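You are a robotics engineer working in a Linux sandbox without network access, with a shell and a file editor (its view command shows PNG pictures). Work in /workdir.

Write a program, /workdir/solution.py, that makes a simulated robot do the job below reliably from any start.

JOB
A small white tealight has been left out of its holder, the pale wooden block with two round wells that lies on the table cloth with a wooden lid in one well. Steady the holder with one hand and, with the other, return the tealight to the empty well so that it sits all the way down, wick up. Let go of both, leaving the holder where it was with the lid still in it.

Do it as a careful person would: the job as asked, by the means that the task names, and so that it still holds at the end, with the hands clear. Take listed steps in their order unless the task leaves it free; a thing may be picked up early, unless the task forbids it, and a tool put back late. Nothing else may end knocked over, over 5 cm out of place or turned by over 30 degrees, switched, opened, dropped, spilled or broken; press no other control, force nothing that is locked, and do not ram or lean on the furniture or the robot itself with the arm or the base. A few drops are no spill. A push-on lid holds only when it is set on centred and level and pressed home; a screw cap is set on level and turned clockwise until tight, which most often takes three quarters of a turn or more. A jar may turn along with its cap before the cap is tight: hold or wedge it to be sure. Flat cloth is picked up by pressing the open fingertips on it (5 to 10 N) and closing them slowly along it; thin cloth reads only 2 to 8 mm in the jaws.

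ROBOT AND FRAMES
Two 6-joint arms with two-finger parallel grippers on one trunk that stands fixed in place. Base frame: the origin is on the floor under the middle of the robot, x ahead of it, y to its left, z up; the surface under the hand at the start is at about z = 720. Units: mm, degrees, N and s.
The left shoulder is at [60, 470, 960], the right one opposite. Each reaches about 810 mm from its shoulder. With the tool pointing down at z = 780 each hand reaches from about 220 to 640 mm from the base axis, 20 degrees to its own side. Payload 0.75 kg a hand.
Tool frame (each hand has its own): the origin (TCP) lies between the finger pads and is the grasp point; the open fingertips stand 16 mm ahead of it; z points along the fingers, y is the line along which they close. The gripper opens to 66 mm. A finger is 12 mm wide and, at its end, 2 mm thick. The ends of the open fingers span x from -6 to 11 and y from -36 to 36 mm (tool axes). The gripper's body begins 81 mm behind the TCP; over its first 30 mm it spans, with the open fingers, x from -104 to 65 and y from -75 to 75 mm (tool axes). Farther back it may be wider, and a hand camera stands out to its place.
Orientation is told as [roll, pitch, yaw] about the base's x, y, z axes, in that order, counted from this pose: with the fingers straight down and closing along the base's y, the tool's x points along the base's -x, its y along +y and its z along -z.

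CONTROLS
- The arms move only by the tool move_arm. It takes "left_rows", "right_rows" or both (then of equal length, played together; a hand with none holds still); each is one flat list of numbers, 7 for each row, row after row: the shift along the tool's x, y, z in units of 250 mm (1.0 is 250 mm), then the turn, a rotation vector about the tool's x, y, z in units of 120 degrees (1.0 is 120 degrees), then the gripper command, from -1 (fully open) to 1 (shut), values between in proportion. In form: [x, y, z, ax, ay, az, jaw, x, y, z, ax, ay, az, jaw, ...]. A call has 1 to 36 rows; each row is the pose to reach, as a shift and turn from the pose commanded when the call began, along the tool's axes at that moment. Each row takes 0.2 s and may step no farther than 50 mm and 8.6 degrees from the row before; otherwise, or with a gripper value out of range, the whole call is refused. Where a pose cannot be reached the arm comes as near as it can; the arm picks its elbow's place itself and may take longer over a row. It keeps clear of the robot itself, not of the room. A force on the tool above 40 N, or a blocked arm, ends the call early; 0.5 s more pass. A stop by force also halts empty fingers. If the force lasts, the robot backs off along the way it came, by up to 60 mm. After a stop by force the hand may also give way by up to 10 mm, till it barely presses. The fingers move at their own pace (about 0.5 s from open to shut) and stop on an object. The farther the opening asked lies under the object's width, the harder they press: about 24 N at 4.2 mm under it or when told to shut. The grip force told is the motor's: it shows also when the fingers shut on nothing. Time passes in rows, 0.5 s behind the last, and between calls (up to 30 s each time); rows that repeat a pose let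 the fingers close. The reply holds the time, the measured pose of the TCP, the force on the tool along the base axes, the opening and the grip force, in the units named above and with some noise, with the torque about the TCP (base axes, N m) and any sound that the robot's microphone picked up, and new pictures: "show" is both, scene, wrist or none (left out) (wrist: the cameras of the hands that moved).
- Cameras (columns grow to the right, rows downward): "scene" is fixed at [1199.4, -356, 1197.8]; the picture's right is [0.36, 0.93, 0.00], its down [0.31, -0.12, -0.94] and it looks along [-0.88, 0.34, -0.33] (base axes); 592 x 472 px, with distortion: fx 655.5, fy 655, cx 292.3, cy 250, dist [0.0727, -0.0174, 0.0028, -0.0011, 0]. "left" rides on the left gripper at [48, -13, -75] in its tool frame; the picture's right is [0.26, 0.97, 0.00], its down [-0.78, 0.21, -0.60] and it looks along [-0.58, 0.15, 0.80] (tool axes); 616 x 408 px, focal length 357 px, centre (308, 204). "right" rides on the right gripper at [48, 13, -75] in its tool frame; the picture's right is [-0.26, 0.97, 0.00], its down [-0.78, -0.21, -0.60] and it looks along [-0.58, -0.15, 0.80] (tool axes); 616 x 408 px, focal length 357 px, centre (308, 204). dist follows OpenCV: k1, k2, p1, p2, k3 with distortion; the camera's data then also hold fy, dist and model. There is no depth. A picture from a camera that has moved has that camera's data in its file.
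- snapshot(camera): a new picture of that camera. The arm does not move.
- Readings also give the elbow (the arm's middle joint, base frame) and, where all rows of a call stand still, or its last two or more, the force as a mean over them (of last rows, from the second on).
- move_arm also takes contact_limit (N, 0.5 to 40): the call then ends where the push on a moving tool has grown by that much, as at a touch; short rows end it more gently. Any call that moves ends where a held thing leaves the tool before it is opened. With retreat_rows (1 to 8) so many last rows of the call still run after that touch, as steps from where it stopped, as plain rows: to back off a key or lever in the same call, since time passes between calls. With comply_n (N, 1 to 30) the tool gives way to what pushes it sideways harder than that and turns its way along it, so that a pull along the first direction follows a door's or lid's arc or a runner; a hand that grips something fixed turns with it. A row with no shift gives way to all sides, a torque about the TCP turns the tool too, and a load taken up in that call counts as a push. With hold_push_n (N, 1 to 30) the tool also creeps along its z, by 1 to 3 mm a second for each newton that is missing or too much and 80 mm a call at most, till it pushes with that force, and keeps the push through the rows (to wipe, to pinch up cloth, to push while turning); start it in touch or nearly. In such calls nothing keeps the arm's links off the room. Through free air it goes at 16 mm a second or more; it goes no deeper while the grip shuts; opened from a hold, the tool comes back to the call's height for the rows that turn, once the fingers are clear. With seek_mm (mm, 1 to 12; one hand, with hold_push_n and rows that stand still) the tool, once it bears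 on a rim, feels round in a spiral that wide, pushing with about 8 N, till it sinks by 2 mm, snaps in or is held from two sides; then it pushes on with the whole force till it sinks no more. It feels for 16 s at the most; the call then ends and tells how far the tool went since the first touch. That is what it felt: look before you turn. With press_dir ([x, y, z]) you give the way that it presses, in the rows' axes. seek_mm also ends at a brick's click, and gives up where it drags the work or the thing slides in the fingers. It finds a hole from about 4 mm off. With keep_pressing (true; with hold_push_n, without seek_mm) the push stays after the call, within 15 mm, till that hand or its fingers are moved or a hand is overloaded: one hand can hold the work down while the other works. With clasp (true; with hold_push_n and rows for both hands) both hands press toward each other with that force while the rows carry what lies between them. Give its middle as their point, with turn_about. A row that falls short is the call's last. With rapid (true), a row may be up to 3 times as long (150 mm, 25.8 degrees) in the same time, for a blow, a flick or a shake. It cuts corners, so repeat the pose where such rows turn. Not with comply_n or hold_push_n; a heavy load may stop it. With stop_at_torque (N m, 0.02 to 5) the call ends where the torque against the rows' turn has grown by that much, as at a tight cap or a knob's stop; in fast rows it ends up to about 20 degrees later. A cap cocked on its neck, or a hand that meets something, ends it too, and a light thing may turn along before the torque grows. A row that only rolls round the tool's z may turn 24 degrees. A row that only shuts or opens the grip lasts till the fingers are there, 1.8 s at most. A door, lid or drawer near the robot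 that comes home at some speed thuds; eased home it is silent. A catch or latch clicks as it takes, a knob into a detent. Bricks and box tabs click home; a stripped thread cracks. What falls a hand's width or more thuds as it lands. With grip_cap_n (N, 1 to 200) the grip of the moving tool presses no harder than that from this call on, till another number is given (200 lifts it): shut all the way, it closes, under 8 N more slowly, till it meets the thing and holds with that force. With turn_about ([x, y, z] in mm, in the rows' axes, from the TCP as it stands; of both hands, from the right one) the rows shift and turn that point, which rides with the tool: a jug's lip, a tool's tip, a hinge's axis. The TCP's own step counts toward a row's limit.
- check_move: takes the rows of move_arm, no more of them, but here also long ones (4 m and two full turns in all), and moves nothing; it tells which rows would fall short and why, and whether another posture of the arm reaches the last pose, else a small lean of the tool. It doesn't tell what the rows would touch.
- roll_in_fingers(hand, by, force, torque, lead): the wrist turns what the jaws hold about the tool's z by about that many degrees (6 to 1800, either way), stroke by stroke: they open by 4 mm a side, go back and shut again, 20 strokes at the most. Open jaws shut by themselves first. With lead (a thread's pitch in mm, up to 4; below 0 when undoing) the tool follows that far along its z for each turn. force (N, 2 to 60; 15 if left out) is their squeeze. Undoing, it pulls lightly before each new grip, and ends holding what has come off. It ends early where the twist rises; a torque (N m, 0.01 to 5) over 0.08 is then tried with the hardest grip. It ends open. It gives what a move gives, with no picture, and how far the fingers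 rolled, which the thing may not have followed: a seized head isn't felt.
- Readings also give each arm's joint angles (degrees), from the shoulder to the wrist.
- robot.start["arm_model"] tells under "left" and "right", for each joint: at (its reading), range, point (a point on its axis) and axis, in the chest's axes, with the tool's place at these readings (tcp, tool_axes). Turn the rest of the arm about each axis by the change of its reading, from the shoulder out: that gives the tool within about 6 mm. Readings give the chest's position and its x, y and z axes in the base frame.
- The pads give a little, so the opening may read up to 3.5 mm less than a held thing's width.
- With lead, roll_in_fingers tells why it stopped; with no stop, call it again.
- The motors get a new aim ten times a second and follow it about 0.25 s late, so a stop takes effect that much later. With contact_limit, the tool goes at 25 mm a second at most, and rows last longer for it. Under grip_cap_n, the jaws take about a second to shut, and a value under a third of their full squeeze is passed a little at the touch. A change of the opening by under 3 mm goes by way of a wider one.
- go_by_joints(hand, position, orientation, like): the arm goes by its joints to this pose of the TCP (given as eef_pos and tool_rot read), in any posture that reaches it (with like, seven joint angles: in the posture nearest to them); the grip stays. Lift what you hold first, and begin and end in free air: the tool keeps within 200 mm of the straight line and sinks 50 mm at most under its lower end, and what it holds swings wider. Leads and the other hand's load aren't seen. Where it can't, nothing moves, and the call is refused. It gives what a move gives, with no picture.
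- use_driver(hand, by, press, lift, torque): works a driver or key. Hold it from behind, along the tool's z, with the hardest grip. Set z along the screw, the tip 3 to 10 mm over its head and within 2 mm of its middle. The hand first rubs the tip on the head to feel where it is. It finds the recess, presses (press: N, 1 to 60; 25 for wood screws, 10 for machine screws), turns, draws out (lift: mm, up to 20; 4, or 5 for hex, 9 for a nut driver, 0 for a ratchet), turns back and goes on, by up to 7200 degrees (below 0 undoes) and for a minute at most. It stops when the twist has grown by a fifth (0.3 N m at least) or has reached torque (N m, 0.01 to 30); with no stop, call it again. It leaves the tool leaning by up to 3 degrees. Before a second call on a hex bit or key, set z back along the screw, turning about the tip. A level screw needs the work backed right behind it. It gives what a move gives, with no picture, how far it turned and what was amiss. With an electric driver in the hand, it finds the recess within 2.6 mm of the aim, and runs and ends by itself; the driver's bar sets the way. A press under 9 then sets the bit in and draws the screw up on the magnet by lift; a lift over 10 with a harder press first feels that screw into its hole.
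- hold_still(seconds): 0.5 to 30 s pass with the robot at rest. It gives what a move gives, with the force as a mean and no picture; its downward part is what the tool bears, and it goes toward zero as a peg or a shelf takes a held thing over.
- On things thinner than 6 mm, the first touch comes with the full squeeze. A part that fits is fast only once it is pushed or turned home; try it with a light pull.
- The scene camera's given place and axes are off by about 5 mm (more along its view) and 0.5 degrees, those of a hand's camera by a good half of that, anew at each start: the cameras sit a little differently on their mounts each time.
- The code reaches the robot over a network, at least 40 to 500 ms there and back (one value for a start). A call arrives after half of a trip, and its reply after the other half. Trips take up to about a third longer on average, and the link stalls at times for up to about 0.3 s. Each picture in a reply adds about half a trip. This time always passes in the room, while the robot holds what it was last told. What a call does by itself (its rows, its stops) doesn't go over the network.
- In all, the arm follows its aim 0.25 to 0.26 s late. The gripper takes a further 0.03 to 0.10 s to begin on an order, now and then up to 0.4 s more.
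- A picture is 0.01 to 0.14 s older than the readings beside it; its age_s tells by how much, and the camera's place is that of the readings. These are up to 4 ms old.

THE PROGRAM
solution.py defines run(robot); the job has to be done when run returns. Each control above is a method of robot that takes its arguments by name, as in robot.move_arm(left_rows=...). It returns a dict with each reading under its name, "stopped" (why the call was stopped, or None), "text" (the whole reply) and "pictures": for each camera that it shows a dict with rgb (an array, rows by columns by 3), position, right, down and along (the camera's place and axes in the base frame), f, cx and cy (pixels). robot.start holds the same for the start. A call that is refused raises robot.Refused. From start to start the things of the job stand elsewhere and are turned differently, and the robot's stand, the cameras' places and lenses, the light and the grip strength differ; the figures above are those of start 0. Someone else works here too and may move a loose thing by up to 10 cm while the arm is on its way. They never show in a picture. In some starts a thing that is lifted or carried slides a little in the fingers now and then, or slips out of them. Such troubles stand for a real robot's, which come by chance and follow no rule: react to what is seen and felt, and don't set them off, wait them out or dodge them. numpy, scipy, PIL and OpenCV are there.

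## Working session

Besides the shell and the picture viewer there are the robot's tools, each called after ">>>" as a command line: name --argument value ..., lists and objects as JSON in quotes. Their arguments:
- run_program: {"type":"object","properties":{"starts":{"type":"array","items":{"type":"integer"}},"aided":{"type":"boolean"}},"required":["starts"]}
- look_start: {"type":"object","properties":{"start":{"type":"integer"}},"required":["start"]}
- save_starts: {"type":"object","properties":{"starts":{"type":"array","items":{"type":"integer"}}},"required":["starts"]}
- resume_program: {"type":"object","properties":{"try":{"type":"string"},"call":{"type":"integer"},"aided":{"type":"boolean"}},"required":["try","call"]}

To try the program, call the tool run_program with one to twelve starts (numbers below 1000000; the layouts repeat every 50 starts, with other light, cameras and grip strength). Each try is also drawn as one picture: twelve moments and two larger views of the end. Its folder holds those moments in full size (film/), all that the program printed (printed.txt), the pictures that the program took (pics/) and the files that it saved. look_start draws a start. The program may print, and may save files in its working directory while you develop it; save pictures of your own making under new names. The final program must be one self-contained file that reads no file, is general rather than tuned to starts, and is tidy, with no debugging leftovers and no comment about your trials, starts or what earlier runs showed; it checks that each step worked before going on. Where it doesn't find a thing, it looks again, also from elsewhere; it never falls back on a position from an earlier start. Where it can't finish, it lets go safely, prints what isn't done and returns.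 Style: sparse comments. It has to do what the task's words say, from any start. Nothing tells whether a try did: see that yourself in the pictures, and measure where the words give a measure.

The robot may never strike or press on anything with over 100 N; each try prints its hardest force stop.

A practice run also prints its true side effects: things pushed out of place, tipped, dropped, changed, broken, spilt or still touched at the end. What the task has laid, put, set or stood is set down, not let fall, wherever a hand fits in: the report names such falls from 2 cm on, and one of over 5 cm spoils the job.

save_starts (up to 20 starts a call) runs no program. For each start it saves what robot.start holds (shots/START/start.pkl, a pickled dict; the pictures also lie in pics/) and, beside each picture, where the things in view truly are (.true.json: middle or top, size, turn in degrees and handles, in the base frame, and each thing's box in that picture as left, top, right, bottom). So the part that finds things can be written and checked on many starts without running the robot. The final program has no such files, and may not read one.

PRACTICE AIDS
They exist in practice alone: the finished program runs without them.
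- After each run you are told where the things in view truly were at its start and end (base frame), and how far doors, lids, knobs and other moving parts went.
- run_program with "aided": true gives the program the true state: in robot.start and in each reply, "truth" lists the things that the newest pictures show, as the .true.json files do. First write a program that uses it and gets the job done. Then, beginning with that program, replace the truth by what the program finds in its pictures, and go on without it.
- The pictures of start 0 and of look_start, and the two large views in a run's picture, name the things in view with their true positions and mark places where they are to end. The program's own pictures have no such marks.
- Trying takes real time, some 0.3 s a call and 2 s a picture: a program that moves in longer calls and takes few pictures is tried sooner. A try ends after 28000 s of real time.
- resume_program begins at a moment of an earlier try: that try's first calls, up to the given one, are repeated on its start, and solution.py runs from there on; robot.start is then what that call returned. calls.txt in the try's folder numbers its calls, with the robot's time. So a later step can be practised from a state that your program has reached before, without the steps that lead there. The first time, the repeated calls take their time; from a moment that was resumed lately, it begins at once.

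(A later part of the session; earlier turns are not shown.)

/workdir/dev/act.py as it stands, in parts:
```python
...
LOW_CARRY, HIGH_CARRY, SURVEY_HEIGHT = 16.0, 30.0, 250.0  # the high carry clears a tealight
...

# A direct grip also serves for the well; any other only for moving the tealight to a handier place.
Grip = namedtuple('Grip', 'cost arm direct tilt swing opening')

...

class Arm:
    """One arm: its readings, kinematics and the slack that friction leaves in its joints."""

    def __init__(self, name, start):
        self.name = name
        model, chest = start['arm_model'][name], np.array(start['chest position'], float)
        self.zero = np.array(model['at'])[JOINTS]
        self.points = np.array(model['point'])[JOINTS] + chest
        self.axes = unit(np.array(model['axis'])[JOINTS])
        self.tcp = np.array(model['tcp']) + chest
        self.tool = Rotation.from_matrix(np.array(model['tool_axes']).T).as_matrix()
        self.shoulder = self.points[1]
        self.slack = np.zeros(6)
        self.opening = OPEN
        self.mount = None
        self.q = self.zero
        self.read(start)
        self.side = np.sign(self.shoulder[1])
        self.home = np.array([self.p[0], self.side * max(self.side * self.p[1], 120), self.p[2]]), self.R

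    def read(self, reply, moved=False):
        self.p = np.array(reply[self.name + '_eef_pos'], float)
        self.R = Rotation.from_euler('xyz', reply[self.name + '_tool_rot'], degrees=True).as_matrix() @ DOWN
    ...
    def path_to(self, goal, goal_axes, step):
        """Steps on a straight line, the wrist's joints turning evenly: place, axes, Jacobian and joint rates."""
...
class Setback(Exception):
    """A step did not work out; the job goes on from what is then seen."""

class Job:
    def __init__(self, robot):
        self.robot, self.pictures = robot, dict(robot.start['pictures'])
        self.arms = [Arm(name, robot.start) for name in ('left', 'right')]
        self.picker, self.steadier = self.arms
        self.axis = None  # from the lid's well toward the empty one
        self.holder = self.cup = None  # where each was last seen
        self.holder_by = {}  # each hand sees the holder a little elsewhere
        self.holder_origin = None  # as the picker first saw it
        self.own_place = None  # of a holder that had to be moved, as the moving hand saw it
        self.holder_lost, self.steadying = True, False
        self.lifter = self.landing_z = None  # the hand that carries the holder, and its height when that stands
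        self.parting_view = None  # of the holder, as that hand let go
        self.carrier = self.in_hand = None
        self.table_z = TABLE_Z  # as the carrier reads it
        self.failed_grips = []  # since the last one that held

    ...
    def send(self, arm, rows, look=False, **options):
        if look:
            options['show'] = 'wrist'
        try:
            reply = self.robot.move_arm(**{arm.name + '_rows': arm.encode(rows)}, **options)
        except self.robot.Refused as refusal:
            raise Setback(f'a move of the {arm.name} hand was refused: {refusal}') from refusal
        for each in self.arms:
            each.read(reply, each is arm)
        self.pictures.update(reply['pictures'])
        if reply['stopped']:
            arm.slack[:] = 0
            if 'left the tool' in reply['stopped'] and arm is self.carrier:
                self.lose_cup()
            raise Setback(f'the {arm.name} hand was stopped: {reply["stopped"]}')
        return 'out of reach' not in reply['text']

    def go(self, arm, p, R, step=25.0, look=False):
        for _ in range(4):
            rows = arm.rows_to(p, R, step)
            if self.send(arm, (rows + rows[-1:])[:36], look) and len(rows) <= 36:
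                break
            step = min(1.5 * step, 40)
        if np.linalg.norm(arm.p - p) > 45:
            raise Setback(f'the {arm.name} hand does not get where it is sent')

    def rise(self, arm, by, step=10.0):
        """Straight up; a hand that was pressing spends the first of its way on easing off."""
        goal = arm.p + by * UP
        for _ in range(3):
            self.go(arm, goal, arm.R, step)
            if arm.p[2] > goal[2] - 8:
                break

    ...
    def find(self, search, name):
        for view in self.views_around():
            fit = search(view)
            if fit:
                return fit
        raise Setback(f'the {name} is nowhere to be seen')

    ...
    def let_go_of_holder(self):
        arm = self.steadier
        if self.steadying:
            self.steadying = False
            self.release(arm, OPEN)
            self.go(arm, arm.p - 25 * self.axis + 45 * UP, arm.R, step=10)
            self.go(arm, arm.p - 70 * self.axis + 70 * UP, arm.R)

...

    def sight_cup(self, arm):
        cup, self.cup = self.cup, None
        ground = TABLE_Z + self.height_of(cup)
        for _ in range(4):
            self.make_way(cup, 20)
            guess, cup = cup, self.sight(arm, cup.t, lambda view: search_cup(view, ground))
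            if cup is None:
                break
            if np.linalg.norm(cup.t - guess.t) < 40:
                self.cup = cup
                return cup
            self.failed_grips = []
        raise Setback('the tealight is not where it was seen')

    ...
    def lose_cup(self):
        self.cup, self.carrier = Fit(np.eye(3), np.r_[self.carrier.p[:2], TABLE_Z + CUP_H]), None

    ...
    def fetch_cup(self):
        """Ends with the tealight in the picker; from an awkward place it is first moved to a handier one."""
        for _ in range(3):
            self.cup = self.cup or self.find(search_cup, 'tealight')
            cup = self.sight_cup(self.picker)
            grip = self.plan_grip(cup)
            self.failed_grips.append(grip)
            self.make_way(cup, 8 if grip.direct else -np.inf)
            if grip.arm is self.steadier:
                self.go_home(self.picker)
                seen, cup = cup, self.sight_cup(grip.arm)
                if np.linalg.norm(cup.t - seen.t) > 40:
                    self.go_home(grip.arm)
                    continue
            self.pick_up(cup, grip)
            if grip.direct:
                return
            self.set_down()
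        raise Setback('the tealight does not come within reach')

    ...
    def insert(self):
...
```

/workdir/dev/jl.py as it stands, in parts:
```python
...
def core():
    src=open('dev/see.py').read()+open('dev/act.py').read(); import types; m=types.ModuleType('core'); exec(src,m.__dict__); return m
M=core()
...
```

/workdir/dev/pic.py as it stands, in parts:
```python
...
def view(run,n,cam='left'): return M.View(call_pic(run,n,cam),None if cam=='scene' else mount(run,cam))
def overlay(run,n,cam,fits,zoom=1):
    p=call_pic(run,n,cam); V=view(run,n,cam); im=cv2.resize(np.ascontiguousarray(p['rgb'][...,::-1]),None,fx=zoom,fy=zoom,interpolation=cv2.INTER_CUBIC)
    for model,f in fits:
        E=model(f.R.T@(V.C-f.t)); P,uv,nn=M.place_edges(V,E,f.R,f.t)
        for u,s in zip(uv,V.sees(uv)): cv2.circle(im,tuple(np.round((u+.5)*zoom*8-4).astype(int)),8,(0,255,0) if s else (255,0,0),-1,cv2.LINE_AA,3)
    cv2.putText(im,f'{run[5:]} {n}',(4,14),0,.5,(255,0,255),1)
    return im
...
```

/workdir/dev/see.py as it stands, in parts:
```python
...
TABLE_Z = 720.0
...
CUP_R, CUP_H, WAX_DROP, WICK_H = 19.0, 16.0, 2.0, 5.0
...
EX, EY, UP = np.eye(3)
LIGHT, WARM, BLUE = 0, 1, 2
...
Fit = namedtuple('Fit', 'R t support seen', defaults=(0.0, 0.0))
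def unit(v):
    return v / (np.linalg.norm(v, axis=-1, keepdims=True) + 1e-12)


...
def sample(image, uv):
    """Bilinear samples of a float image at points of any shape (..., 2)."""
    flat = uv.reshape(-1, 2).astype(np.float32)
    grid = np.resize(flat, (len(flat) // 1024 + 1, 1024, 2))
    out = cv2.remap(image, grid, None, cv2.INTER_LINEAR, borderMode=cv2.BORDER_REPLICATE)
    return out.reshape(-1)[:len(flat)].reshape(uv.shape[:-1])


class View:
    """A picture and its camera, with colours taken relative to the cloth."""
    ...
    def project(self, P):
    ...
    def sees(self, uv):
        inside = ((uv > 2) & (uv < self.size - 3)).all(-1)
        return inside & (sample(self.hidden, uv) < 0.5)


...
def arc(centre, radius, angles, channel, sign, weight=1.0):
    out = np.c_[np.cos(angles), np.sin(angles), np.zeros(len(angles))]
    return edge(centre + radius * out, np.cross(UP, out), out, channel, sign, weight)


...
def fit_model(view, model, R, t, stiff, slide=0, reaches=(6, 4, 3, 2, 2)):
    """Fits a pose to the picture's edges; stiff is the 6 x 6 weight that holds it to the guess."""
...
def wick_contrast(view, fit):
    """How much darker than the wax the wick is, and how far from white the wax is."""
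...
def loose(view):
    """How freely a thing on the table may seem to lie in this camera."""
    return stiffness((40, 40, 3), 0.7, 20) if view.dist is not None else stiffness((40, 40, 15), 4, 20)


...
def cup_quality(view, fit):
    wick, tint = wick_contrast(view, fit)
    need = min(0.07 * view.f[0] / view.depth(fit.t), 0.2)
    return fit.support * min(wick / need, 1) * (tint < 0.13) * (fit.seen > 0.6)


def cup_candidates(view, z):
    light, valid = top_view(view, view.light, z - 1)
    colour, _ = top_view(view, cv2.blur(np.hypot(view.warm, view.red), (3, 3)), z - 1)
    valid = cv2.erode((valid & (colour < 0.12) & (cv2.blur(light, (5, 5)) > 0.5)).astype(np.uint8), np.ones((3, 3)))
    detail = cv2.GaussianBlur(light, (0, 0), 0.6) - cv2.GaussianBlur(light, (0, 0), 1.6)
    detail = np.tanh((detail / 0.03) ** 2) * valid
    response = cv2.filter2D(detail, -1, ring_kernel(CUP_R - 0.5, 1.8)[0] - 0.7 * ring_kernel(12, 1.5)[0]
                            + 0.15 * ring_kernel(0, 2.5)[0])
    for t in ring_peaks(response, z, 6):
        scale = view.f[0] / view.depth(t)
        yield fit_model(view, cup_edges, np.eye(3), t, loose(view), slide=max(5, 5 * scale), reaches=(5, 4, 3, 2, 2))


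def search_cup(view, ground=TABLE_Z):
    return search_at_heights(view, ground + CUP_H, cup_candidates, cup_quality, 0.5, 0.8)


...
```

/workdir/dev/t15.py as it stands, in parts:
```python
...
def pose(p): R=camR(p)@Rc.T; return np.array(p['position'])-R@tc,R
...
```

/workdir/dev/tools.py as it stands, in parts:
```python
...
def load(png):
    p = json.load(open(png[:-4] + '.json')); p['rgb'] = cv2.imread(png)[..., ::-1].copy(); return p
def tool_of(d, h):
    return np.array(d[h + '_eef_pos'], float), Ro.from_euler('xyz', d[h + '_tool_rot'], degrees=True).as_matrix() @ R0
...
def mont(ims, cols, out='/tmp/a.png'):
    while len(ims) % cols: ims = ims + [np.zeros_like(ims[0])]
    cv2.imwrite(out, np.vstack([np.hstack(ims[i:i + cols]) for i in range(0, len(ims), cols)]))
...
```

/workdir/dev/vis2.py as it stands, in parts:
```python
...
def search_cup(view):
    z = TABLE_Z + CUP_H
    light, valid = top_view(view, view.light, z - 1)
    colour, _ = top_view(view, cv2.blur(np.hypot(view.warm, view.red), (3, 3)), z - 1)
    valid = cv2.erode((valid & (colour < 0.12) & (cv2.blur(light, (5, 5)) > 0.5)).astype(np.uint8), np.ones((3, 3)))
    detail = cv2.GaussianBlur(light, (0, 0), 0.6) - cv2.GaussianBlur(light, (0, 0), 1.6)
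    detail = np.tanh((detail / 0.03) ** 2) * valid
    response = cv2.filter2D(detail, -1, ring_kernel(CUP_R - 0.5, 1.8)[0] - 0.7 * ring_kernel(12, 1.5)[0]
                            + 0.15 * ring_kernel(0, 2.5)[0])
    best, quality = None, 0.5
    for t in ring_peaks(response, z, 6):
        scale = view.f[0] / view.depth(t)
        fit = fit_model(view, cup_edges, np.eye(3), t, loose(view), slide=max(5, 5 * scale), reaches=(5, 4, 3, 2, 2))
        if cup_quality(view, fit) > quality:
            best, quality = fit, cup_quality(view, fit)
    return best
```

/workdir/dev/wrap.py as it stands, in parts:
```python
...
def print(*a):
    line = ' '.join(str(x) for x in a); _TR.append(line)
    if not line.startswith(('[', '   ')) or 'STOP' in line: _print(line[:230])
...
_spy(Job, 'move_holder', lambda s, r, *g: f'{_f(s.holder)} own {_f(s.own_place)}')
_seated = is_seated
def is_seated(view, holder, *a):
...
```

```bash
cd /workdir && cut -c1-200 runs/045_start1047/trace.txt | grep -v follow | sed -n 1,75p; python3 dev/pic.py runs/045_start1047 10 11 12 13 15 22
```

```text
[1] search_holder [371.2 -48.7 751.7] ax [0.  0.1] 0.97/1.00
[1] find holder [371.2 -48.7 751.7] ax [0.  0.1] 0.97/1.00
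[2] go right [ 373.  -163.7  818.3] miss [-0.4  1.2 -1. ] [-0.3  0.5 -0.1] q5 48
[2] search_holder [372.3 -50.  750.9] ax [-1.8  0.3] 1.00/0.89
[3] go right [ 371.8 -127.4  784.7] miss [ 1.8 -0.8 -0.7] [ 0.3 -0.2 -0.1] q5 44
[4] go right [ 371.7 -101.6  761.6] miss [-2.  -0.9 -0.2] [-0.2  0.1  0. ] q5 42
[5] go right [371.8 -85.4 747.9] miss [ 0.1 -0.7 -0.9] [-0.4  0.1 -0. ] q5 42
[5] close_in [370.9 -50.3 751.6] ax [-2.   0.2] 1.00/1.00
[6] set_jaws right 0 -> 44.5
[7] go left [333.7  31.1 826.5] miss [-0.2  0.5 -1.6] [ 0.2  0.1 -0. ] q5 17
[7] search_holder [375.4 -46.9 749.8] ax [ 0.1 -1.1] 0.99/0.94
[8] go left [358.9   1.2 796.2] miss [-0.   1.8 -1.6] [ 0.5  0.1 -0. ] q5 18
[8] inspect_holder [375.7 -46.7 751.2] ax [ 0.3 -1.1] 0.91/0.88
   seated False [-0.1 -0.1 -4.7] 0.14 [17.3 37.3]
[9] go left [267.1  53.1 811.8] miss [ 1.  -0.7  0. ] [-0.2 -0.4  0.2] q5 8
[10] set_jaws right 66.0 -> 66.0
[11] go right [ 370.9 -109.7  792.2] miss [ 0.  -0.7  0.7] [ 0.2 -0.   0.1] q5 43
[12] go right [ 371.4 -180.4  863.2] miss [-1.   0.7 -0.8] [ 0.3  0.4 -0. ] q5 49
   STOP 13 stopped in row 16 (left hand): the force on the tool passed its limit at 40 N (the readings are from after the stop) (hand on the other arm); the commanded pose is now the measured one
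Looking again: the left hand was stopped: stopped in row 16 (left hand): the force on the tool passed its limit at 40 N (the readings are from after the stop) (hand on the other arm); the commanded po
[14] set_jaws left 66.0 -> 66.0
   STOP 15 stopped in row 5 (left hand): the force on the tool passed its limit at 40 N (the readings are from after the stop) (hand on the other arm); the commanded pose is now the measured one
Looking again: the left hand was stopped: stopped in row 5 (left hand): the force on the tool passed its limit at 40 N (the readings are from after the stop) (hand on the other arm); the commanded pos
[16] set_jaws left 66.0 -> 65.9
   STOP 17 stopped in row 6 (left hand): the force on the tool passed its limit at 40 N (the readings are from after the stop) (hand on the other arm); the commanded pose is now the measured one
Looking again: the left hand was stopped: stopped in row 6 (left hand): the force on the tool passed its limit at 40 N (the readings are from after the stop) (hand on the other arm); the commanded pos
[18] set_jaws left 66.0 -> 65.9
   STOP 19 stopped in row 5 (left hand): the force on the tool passed its limit at 40 N (the readings are from after the stop) (hand on the other arm); the commanded pose is now the measured one
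Looking again: the left hand was stopped: stopped in row 5 (left hand): the force on the tool passed its limit at 40 N (the readings are from after the stop) (hand on the other arm); the commanded pos
[20] set_jaws left 66.0 -> 65.9
[21] go left [ 289.4 -228.   820. ] miss [ -1.7   4.  -13.3] [1.2 0.4 0. ] q5 27
   STOP 22 stopped in row 6 (left hand): the force on the tool passed its limit at 40 N (the readings are from after the stop) (hand on the other arm); the commanded pose is now the measured one
Looking again: the left hand was stopped: stopped in row 6 (left hand): the force on the tool passed its limit at 40 N (the readings are from after the stop) (hand on the other arm); the commanded pos
[23] go left [359.3   1.4 797.6] miss [-1.3 -0.5 -0.6] [-0.1  0.7  0.1] q5 18
[23] inspect_holder [375.4 -46.8 751.4] ax [ 0.3 -0.9] 0.98/0.89
   seated False [-0.1  0.1 -5. ] 0.11 [22.1 36.8]
[25] go left [ 337.5  120.  1004.3] miss [-1.9  0.5  1. ] [-0.1 -0.1 -0.1] q5 86
[26] go right [ 363.1 -207.4 1016.4] miss [ 1.5 -0.1 -6.3] [-0.6  0.8 -0.1] q5 85
[28] go left [235. 350. 970.] miss [1.3 0.2 0.8] [-0.8 -0.6  0.4] q5 84
[29] go left [ 337.5  120.  1004.3] miss [-2.9  0.8 -1. ] [ 0.8  0.5 -0.4] q5 87
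[30] go right [ 235. -350.  970.] miss [-1.2  0.   0.4] [ 0.4 -0.2 -0.6] q5 85
[31] go right [ 363.1 -207.4 1016.4] miss [ 0.7  2.2 -1. ] [-0.   0.2  0.6] q5 85
[32] go left [274.1 200.5 870. ] miss [ 2.1 -1.9 -2. ] [-0.2 -0.3  0.1] q5 10
[32] find tealight [253.2 -61.5 729.8] ax [ 0.8 -0.5] 0.89/0.82
[33] go left [253.2   8.5 804.8] miss [ 1.   1.  -0.3] [ 0.3 -0.3  0.2] q5 21
[33] sight_cup [256.  -67.3 739.6] ax [0.9 0.8] 0.92/1.00
[33] plan_grip (1.5, 'left', True, (31, -45, 58))
[34] go left [271.6 -33.6 790.6] miss [-0.8  0.5 -1.7] [ 0.3  0.4 -0.1] q5 42
[35] go left [263.5 -53.1 772.1] miss [ 1.  -0.4 -0.8] [ 0.1 -0.2 -0.2] q5 40
[36] go left [260.7 -61.  759. ] miss [-0.1  0.  -0.7] [-0.2  0.1  0.2] q5 39
[37] go left [260.1 -64.1 752.2] miss [ 0.2  0.6 -0.3] [-0.1 -0.   0. ] q5 39
[37] close_in [258.2 -68.  742.4] ax [1.2 2.2] 0.87/0.82
[38] set_jaws left 0 -> 36.5
[38] see_in_hand [0.9 1.3 9.9] ax [-29.5   0.2] 0.00/0.00 sup 0.84 w 36.5
[39] go left [260.8 -63.2 801.6] miss [-1.   0.6 -3. ] [ 0.1  0.3 -0. ] q5 43
[39] see_in_hand [1.1 1.4 9.8] ax [-29.5   0.6] 0.00/0.00 sup 0.87 w 36.5
[40] go left [373.4  64.9 794. ] miss [-1.2 -0.9  2.3] [-0.4  0.4  0. ] q5 13
[41] go right [ 369.4 -165.2  818.4] miss [-0.5  0.9  0.7] [-0.3  0.2 -0.5] q5 46
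[41] search_holder [372.7 -50.2 750.8] ax [-1.8  0.4] 1.00/0.89
[42] go right [ 372.7 -127.6  784.9] miss [ 0.3 -0.6 -1.9] [-0.   0.3 -0. ] q5 44
[43] go right [ 372.3 -101.2  761.4] miss [ 0.1 -1.2  0.4] [ 0.2 -0.   0.6] q5 43
[44] go right [372.  -85.3 747.9] miss [ 0.6  0.7 -1.3] [-0.3 -0.3 -0.3] q5 42
[44] close_in [371.3 -50.4 751.5] ax [-1.9  0.3] 1.00/1.00
[45] set_jaws right 0 -> 44.5
[46] go left [371.8 -13.9 792.8] miss [ 0.2 -1.7  2.3] [-0.2 -0.2 -0. ] q5 22
[46] see_in_hand [ 1.1  0.8 10.2] ax [-29.5  -0.1] 0.00/0.00 sup 0.87 w 36.5
[46] bring_over_well ((-8, 4, 16), 15) FOOT [-5.9  2.3 17.9] tilt 1.0 H [375.8 -46.4 751.4] ax [ 0.5 -0.8] 0.98/0.31
[47] go left [372.7 -16.4 787.2] miss [ 1.4  0.8 -0.9] [ 0.2 -0.2  0.2] q5 22
[47] see_in_hand [ 1.   0.9 10. ] ax [-29.5   0. ] 0.00/0.00 sup 0.91 w 36.5
[47] bring_over_well ((-5, 2.2, 10),) FOOT [-4.5  4.2  8.2] tilt 0.2 H [375.4 -46.2 752.6] ax [ 0.4 -0.7] 0.94/0.28
[48] go left [372.1 -18.9 783.5] miss [ 0.8 -0.5  0.5] [-0.1 -0.1  0.1] q5 22
[48] see_in_hand [ 1.   0.8 10.2] ax [-29.5   0.1] 0.00/0.00 sup 0.91 w 36.5
[48] bring_over_well ((-2.6, 0.8, 5.5),) FOOT [-1.9  0.7  6.2] tilt 0.1 H [375.8 -46.2 752.2] ax [ 0.4 -0.8] 0.91/0.28
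[49] go left [372.7 -20.5 779.8] miss [-0.2  0.3  0.1] [ 0.1  0.1 -0. ] q5 22
[49] see_in_hand [0.8 0.8 9.9] ax [-29.5   0.1] 0.00/0.00 sup 0.90 w 36.5Traceback (most recent call last):
  File "/workdir/dev/pic.py", line 23, in <module>
    n,_,cam=a.partition(':'); im=overlay(sys.argv[1],int(n),cam or 'left',[]); ims.append(cv2.copyMakeBorder(im,0,max(0,480-im.shape[0]),0,max(0,640-im.shape[1]),0)[:480,:640])
                                 ~~~~~~~^^^^^^^^^^^^^^^^^^^^^^^^^^^^^^^^^^^^^
  File "/workdir/dev/pic.py", line 14, in overlay
    p=call_pic(run,n,cam); V=view(run,n,cam); im=cv2.resize(np.ascontiguousarray(p['rgb'][...,::-1]),None,fx=zoom,fy=zoom,interpolation=cv2.INTER_CUBIC)
  File "/workdir/dev/pic.py", line 8, in call_pic
    k=sum(cam in r['pictures'] for _,_,r in log[:n]); assert cam in log[n-1][2]['pictures']
                                                             ^^^^^^^^^^^^^^^^^^^^^^^^^^^^^^
AssertionError
```

View /workdir/runs/045_start1047/film.png

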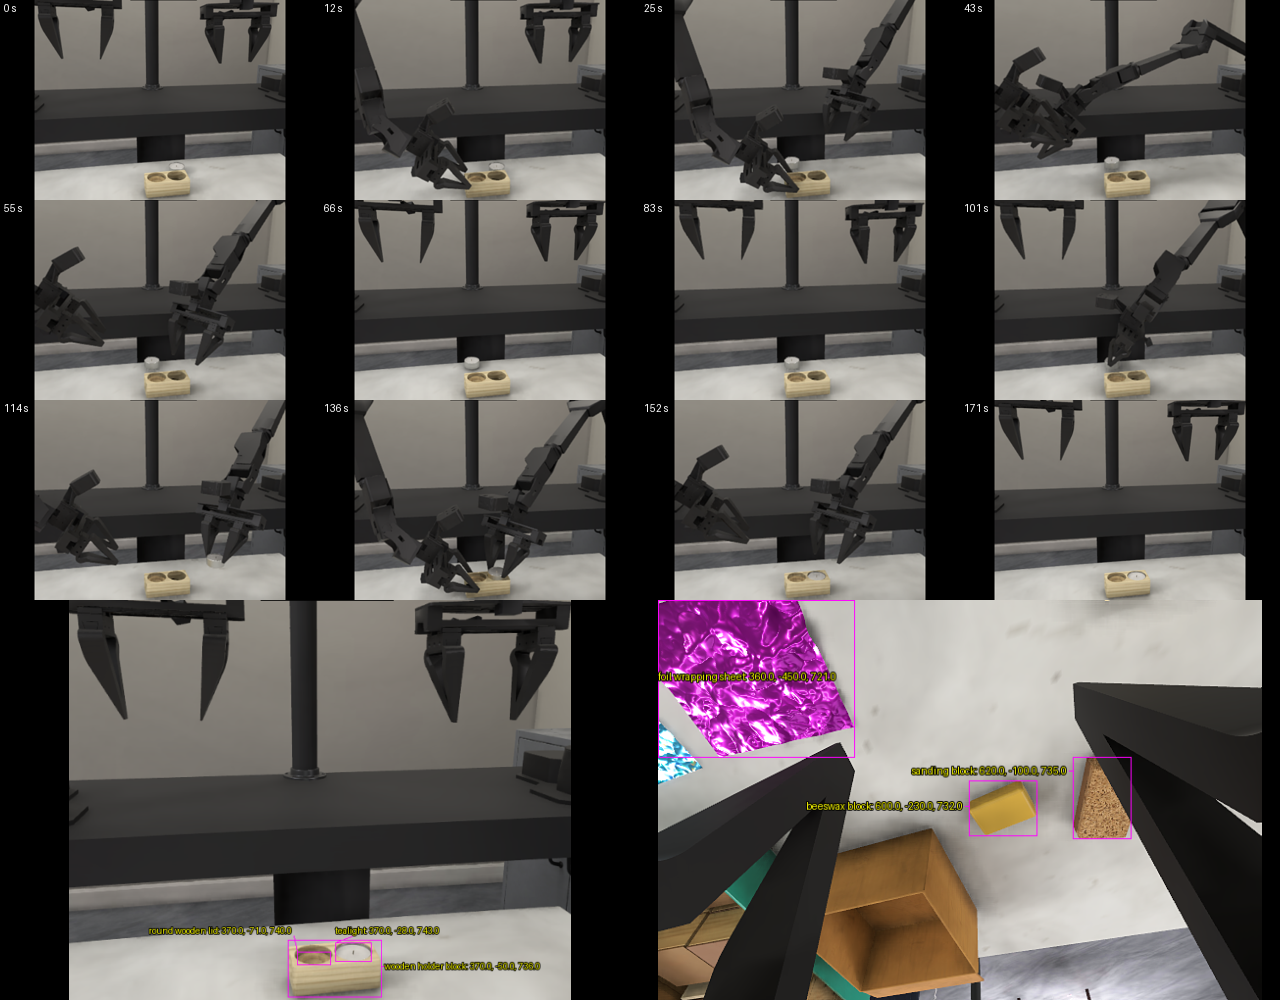

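```bash
cd /workdir && cat > dev/t37.py <<'E'
import sys; sys.path.insert(0,'dev')
from pic import *
run='runs/045_start1047'; v=view(run,9)
for e in M.HEIGHT_ERRORS:
    for f in M.cup_candidates(v,736+e):
        if M.cup_quality(v,f)>.4: print(e,f.t,f.R[:2,2]*57.3,f.support,f.seen,M.wick_contrast(v,f),M.cup_quality(v,f))
f=M.search_cup(v); print(f.t)
mont([overlay(run,9,'left',[(M.cup_edges,f)],2)],1)
E
python3 dev/t37.py
```

```text
0 [ 362.23 -471.66  728.92] [0.73 2.33] 0.6540283991446735 0.9310344827586207 (np.float32(0.45400828), np.float32(0.0339262)) 0.6540283991446735
[ 362.23 -471.66  728.92]
```

View /tmp/a.png

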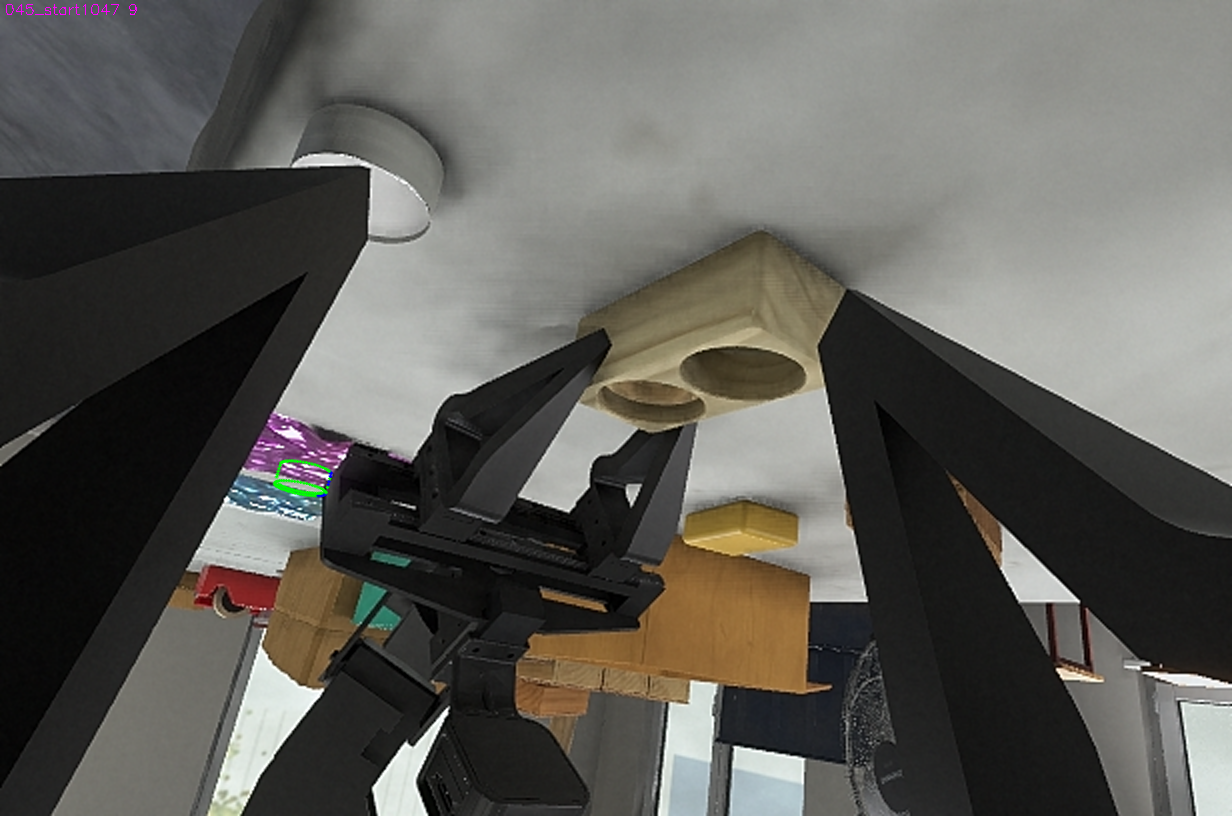

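```bash
cd /workdir && grep -l "other arm" runs/*/printed.txt runs/*/trace.txt 2>/dev/null | sed 's/\/[a-z]*.txt//' | sort -u | tr '\n' ' '; cat > dev/t38.py <<'E'
import sys; sys.path.insert(0,'dev')
from jl import *
HULL=np.array([[0,-33,3,14],[0,33,3,14],[-5,-45,-35,20],[-5,45,-35,20],[-5,-55,-90,32],[-5,55,-90,32],[0,0,-100,45],[55,0,-85,32],[-80,0,-105,38],[0,0,-150,45],[0,0,-205,48]],float)
def gap(a,b):
    A,B=(HULL[:,:3]@R.T+p for p,R in (a,b))
    return (np.linalg.norm(A[:,None]-B,axis=-1)-HULL[:,3]-HULL[:,3,None]).min()
rows=[]
for f in sorted(glob.glob('runs/*/log.pkl')):
    try: st,log=pickle.load(open(f,'rb'))
    except Exception: continue
    for n,(fn,kw,r) in enumerate(log,1):
        if 'left_eef_pos' not in r or fn!='move_arm': continue
        g=gap(tool_of(r,'left'),tool_of(r,'right')); w=r['left_gripper_width'],r['right_gripper_width']
        hit='other arm' in (r['stopped'] or '') or 'other arm' in r['text']
        rows.append((f[5:-8],n,g,abs(w[1]-44.5)<2 and r['right_eef_pos'][2]<775,abs(w[0]-36.7)<2,hit))
for name,sel in (('steady+carry',lambda r:r[3] and r[4]),('steady, empty',lambda r:r[3] and not r[4]),('idle',lambda r:not r[3])):
    g=np.array([r[2] for r in rows if sel(r) and not r[5]]); print(name,len(g),np.percentile(g,[0,.2,1,5,25,50]))
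    print('   ',[(r[0],r[1],round(r[2])) for r in sorted((r for r in rows if sel(r) and not r[5]),key=lambda r:r[2])[:14]])
print([(r[0],r[1],round(r[2]),r[3]) for r in rows if r[5]])
E
python3 dev/t38.py
```

```text
runs/016_start19 runs/045_start1047 Traceback (most recent call last):
  File "/workdir/dev/t38.py", line 11, in <module>
    for n,(fn,kw,r) in enumerate(log,1):
          ^^^^^^^^^
ValueError: not enough values to unpack (expected 3, got 2)
```

```bash
cd /workdir && sed -i "s/glob.glob('runs\/\*\/log.pkl')/glob.glob('runs\/0[1-9]*\/log.pkl')/" dev/t38.py && python3 dev/t38.py
```

```text
steady+carry 2215 [-14.91  -3.22  -0.08   7.93  20.25  30.87]
    [('010_start15', 31, -15), ('010_start15', 32, -14), ('015_start113', 68, -4), ('012_start13', 20, -3), ('012_start13', 23, -3), ('012_start13', 24, -3), ('015_start113', 67, -3), ('015_start113', 55, -3), ('015_start113', 63, -3), ('015_start113', 62, -3), ('015_start113', 56, -2), ('015_start113', 66, -2), ('015_start113', 54, -2), ('012_start13', 19, -1)]
steady, empty 3278 [-15.89  -1.61   5.79  17.08  42.58  94.78]
    [('010_start15', 33, -16), ('014_start103', 39, -10), ('014_start103', 38, -8), ('014_start103', 37, -6), ('014_start103', 36, -5), ('015_start113', 69, -4), ('012_start13', 25, -3), ('045_start1038', 25, 0), ('042_start1032', 24, 1), ('017_start153', 53, 2), ('014_start103', 35, 2), ('015_start63', 25, 2), ('039_start202', 40, 2), ('044_start1032', 76, 3)]
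idle 5880 [-24.27  16.29  38.43  50.19 109.95 138.95]
    [('015_start19', 38, -24), ('045_start1047', 14, -12), ('045_start1047', 16, -10), ('045_start1047', 18, -9), ('045_start1047', 20, -7), ('039_start207', 17, -5), ('045_start1047', 21, -5), ('018_start207', 17, -2), ('017_start161', 5, 2), ('017_start153', 17, 4), ('012_start6', 54, 14), ('012_start6', 23, 16), ('017_start161', 3, 16), ('017_start161', 4, 17)]
[('045_start1047', 13, -13, False), ('045_start1047', 15, -10, False), ('045_start1047', 17, -9, False), ('045_start1047', 19, -7, False), ('045_start1047', 22, -7, False)]
```

```bash
cd /workdir && cat > dev/t39.py <<'E'
import sys; sys.path.insert(0,'dev')
from pic import *
def wall_tint(view,fit):
    eye=fit.R.T@(view.C-fit.t); a=np.arctan2(eye[1],eye[0])+np.linspace(-1.1,1.1,15)
    P=np.vstack([M.arc(-h*M.UP,M.CUP_R,a,0,0)[:,:3] for h in (4,7,10,13)])
    uv=view.project(P@fit.R.T+fit.t); uv=uv[view.sees(uv)]
    if len(uv)<5: return 0
    return np.mean(np.hypot(M.sample(view.warm,uv),M.sample(view.red,uv)))
res=pickle.load(open('/tmp/res.pkl','rb')); out=[]
for r in res:
    if r[2]:
        v=M.View(load(r[0])); f=M.Fit(*r[2][0]); e=M.unit(v.C-f.t)@f.R[:,2]; out.append((wall_tint(v,f),e,r[2][1],np.linalg.norm(v.C-f.t),r[0]))
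out.sort(reverse=True)
for o in out[:10]: print(np.array(o[:4],float),o[4])
print(np.percentile([o[0] for o in out],[50,90,99]))
print('elevation of near ones',np.percentile([o[1] for o in out if o[3]<300],[0,1,5,50]))
run='runs/045_start1047'; v=view(run,9); f=M.search_cup(v); print('false',wall_tint(v,f),M.unit(v.C-f.t)@f.R[:,2])
S=[]
for s in glob.glob('runs/0[34]*/pics/000_scene.png'):
    v=M.View(load(s)); f=M.search_cup(v)
    if f: S.append((wall_tint(v,f),M.unit(v.C-f.t)[2],M.cup_quality(v,f)))
    else: print('none',s)
print(len(S),np.percentile(S,[0,1,5,50,95,99,100],axis=0))
E
OMP_NUM_THREADS=1 python3 dev/t39.py
```

```text
[  0.08   0.59   0.76 145.19] runs/023_start35/pics/021_right.png
[  0.08   0.56   0.84 235.3 ] runs/040_start1035/pics/009_left.png
[  0.03   0.21   0.58 512.52] runs/022_start21/pics/020_left.png
[  0.03   0.24   0.8  371.48] runs/021_start119/pics/002_right.png
[  0.03   0.24   0.78 375.05] runs/021_start269/pics/002_right.png
[  0.03   0.25   0.76 384.7 ] runs/034_start24/pics/002_right.png
[  0.03   0.22   0.78 395.25] runs/034_start33/pics/002_right.png
[  0.02   0.67   0.88 156.  ] runs/038_start9/pics/004_left.png
[  0.02   0.58   0.87 186.71] runs/023_start35/pics/019_right.png
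[  0.02   0.3    0.9  263.93] runs/021_start266/pics/002_right.png
[0.02 0.02 0.03]
elevation of near ones [0.28 0.3  0.38 0.6 ]
false 0.2846994 0.2347057473576019
110 [[0.01 0.36 0.54]
 [0.01 0.36 0.6 ]
 [0.01 0.4  0.66]
 [0.01 0.5  0.9 ]
 [0.02 0.63 0.94]
 [0.08 0.67 0.95]
 [0.16 0.68 0.95]]
```

```bash
cd /workdir && python3 - <<'E'
s=open('dev/see.py').read()
s=s.replace('''def cup_candidates(view, z):
''','''def wall_tint(view, fit):
    eye = fit.R.T @ (view.C - fit.t)
    angles = np.arctan2(eye[1], eye[0]) + np.linspace(-1.1, 1.1, 15)
    wall = np.vstack([arc(-depth * UP, CUP_R, angles, LIGHT, 0)[:, :3] for depth in (4, 7, 10, 13)])
    uv = view.project(wall @ fit.R.T + fit.t)
    return np.mean(np.hypot(sample(view.warm, uv), sample(view.red, uv)) * view.sees(uv))


def cup_candidates(view, z):
''')
s=s.replace('''        yield fit_model(view, cup_edges, np.eye(3), t, loose(view), slide=max(5, 5 * scale), reaches=(5, 4, 3, 2, 2))
''','''        fit = fit_model(view, cup_edges, np.eye(3), t, loose(view), slide=max(5, 5 * scale), reaches=(5, 4, 3, 2, 2))
        if unit(view.C - fit.t) @ fit.R[:, 2] > 0.26 and wall_tint(view, fit) < 0.18:
            yield fit
''')
open('dev/see.py','w').write(s)
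a=open('dev/act.py').read()
a=a.replace('''
# A direct grip also''','''# Balls that enclose a hand and its wrist, in the tool frame: middle and radius.
HULL = np.array([[0, -33, 3, 14], [0, 33, 3, 14], [-5, -45, -35, 20], [-5, 45, -35, 20], [-5, -55, -90, 32],
                 [-5, 55, -90, 32], [0, 0, -100, 45], [55, 0, -85, 32], [-80, 0, -105, 38], [0, 0, -150, 45],
                 [0, 0, -205, 48]], float)
WIDE_GAP, TOUCHING_GAP = 30.0, -7.0

# A direct grip also''')
a=a.replace('''class Arm:
''','''def hand_gap(one, other):
    a, b = (HULL[:, :3] @ R.T + p for p, R in (one, other))
    return (np.linalg.norm(a[:, None] - b, axis=-1) - HULL[:, 3] - HULL[:, 3, None]).min()


class Arm:
''')
a=a.replace('''self.p[2]]), self.R

''','''self.p[2]]), self.R
        self.aside = np.array([350, self.side * 320, TABLE_Z + SURVEY_HEIGHT]), self.R

''')
a=a.replace('''class Job:
''','''class Bump(Setback):
    """A move was stopped by something in its way."""


class Job:
''')
a=a.replace('''        self.holder_by = {}  # each''','''        self.not_there = None  # where the tealight was last looked for in vain
        self.holder_by = {}  # each''')
a=a.replace('''            if 'left the tool' in reply['stopped'] and arm is self.carrier:
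                self.lose_cup()
            raise Setback(f'the {arm.name} hand was stopped: {reply["stopped"]}')
''','''            slipped = 'left the tool' in reply['stopped']
            if slipped and arm is self.carrier:
                self.lose_cup()
            raise (Setback if slipped else Bump)(f'the {arm.name} hand was stopped: {reply["stopped"]}')
''')
a=a.replace('''    def go(self, arm, p, R, step=25.0, look=False):
        for _ in range(4):''','''    def travel(self, arm, p, R, step=25.0, look=False):
        for _ in range(4):''')
a=a.replace('''    def rise(self, arm''','''    def clear_way(self, arm, p, R):
        """Keeps the hands apart; an idle one is taken aside."""
        other, = (each for each in self.arms if each is not arm)
        path = [(arm.p, arm.R)] + [pose[:2] for pose in arm.path_to(p, R, 40)]

        def comes_within(gap):
            now, *later = (hand_gap(pose, (other.p, other.R)) for pose in path)
            return min(later) < min(gap, now - 3)

        busy = other in (self.carrier, self.lifter) or (self.steadying and other is self.steadier)
        if not busy and comes_within(WIDE_GAP):
            self.travel(other, *other.aside)
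        if comes_within(TOUCHING_GAP):
            self.let_go_of_holder()
            raise Setback('the hands would meet')

    def go(self, arm, p, R, step=25.0, look=False):
        self.clear_way(arm, p, R)
        start = arm.p
        try:
            self.travel(arm, p, R, step, look)
        except Bump:
            back = start - arm.p
            self.travel(arm, arm.p + back / max(np.linalg.norm(back) / 60, 1), arm.R, step=10)
            raise

    def rise(self, arm''')
a=a.replace('''    def sight_cup(self, arm):
''','''    def find_cup(self):
        vain, self.not_there = self.not_there, None

        def search(view):
            cup = search_cup(view)
            return None if cup and vain and np.linalg.norm(cup.t - vain.t) < 25 else cup

        return self.find(search, 'tealight')

    def sight_cup(self, arm):
''')
a=a.replace('''            if cup is None:
                break
            if np.linalg.norm(cup.t - guess.t) < 40:''','''            if cup is None:
                self.not_there = guess
                break
            if np.linalg.norm(cup.t - guess.t) < 40:''')
a=a.replace("self.cup = self.cup or self.find(search_cup, 'tealight')","self.cup = self.cup or self.find_cup()")
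open('dev/act.py','w').write(a)
w=open('dev/wrap.py').read()
if 'ASIDE' not in w:
    w=w.replace("_seated = is_seated","""_travel = Job.travel
def _tr(self, arm, p, R, *a, **k):
    if p is arm.aside[0]: print('ASIDE', self.robot.n, arm.name, f'{hand_gap(*[(x.p, x.R) for x in self.arms]):.0f}')
    return _travel(self, arm, p, R, *a, **k)
Job.travel = _tr
_seated = is_seated""")
    open('dev/wrap.py','w').write(w)
E
cat > dev/t40.py <<'E'
import sys; sys.path.insert(0,'dev')
from jl import *
# how the guard would have judged the logged moves
for f in sorted(glob.glob('runs/0[34]*/log.pkl')):
    st,log=pickle.load(open(f,'rb'))
    if 'arm_model' not in st: continue
    A={h:M.Arm(h,st) for h in ('left','right')}
    for n,(fn,kw,r) in enumerate(log,1):
        if 'left_eef_pos' not in r: continue
        for h,o in (('left','right'),('right','left')):
            if h+'_rows' in kw and 'grip_cap_n' not in kw:
                a,b=A[h],A[o]; now=M.hand_gap((a.p,a.R),(b.p,b.R)); end=M.hand_gap(tool_of(r,h),(b.p,b.R))
                if min(now,end)<70:
                    g=min(M.hand_gap(x[:2],(b.p,b.R)) for x in a.path_to(*tool_of(r,h),40)); busy=b.width<47 and b.width>30
                    if g<min(-3 if busy else 30,now-3): print(f[5:-8],n,h,'busy' if busy else 'idle',round(now),round(g),a.p,b.p)
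        for a in A.values(): a.read(r)
E
python3 dev/t40.py
```

```text
039_start201 13 left idle 136 29 [373.9  45.9 795.4] [ 321.1 -151.  1013.7]
039_start201 17 left idle 59 18 [ 369.  -115.6  744.8] [ 321.1 -151.1 1013.7]
039_start207 13 left idle 242 24 [454.  101.5 796.6] [ 386.6 -221.8  992.6]
039_start207 17 left idle 60 -5 [ 368.2 -158.8  752.4] [ 386.6 -221.8  992.6]
045_start1047 13 left idle 191 -23 [267.4  52.7 812.8] [ 370.4 -179.7  862.4]
```

```bash
cd /workdir && python3 - <<'E'
import sys; sys.path.insert(0,'dev')
from pic import *
print(M.search_cup(view('runs/045_start1047',9)))
E
export OMP_NUM_THREADS=1 OPENBLAS_NUM_THREADS=1; python3 dev/t33.py cup 120; cat dev/see.py dev/act.py dev/wrap.py > solution.py; python3 -c "import solution"
```

```text
None
229
new missed 0 wrong 1 of 120 time 0.2961802372666666
right q [0.72 0.79 0.86 0.89 0.91]
runs/032_start537/pics/006_right.png [  5.92 -18.62   0.8  247.41] [15.45  6.86  0.56]
```

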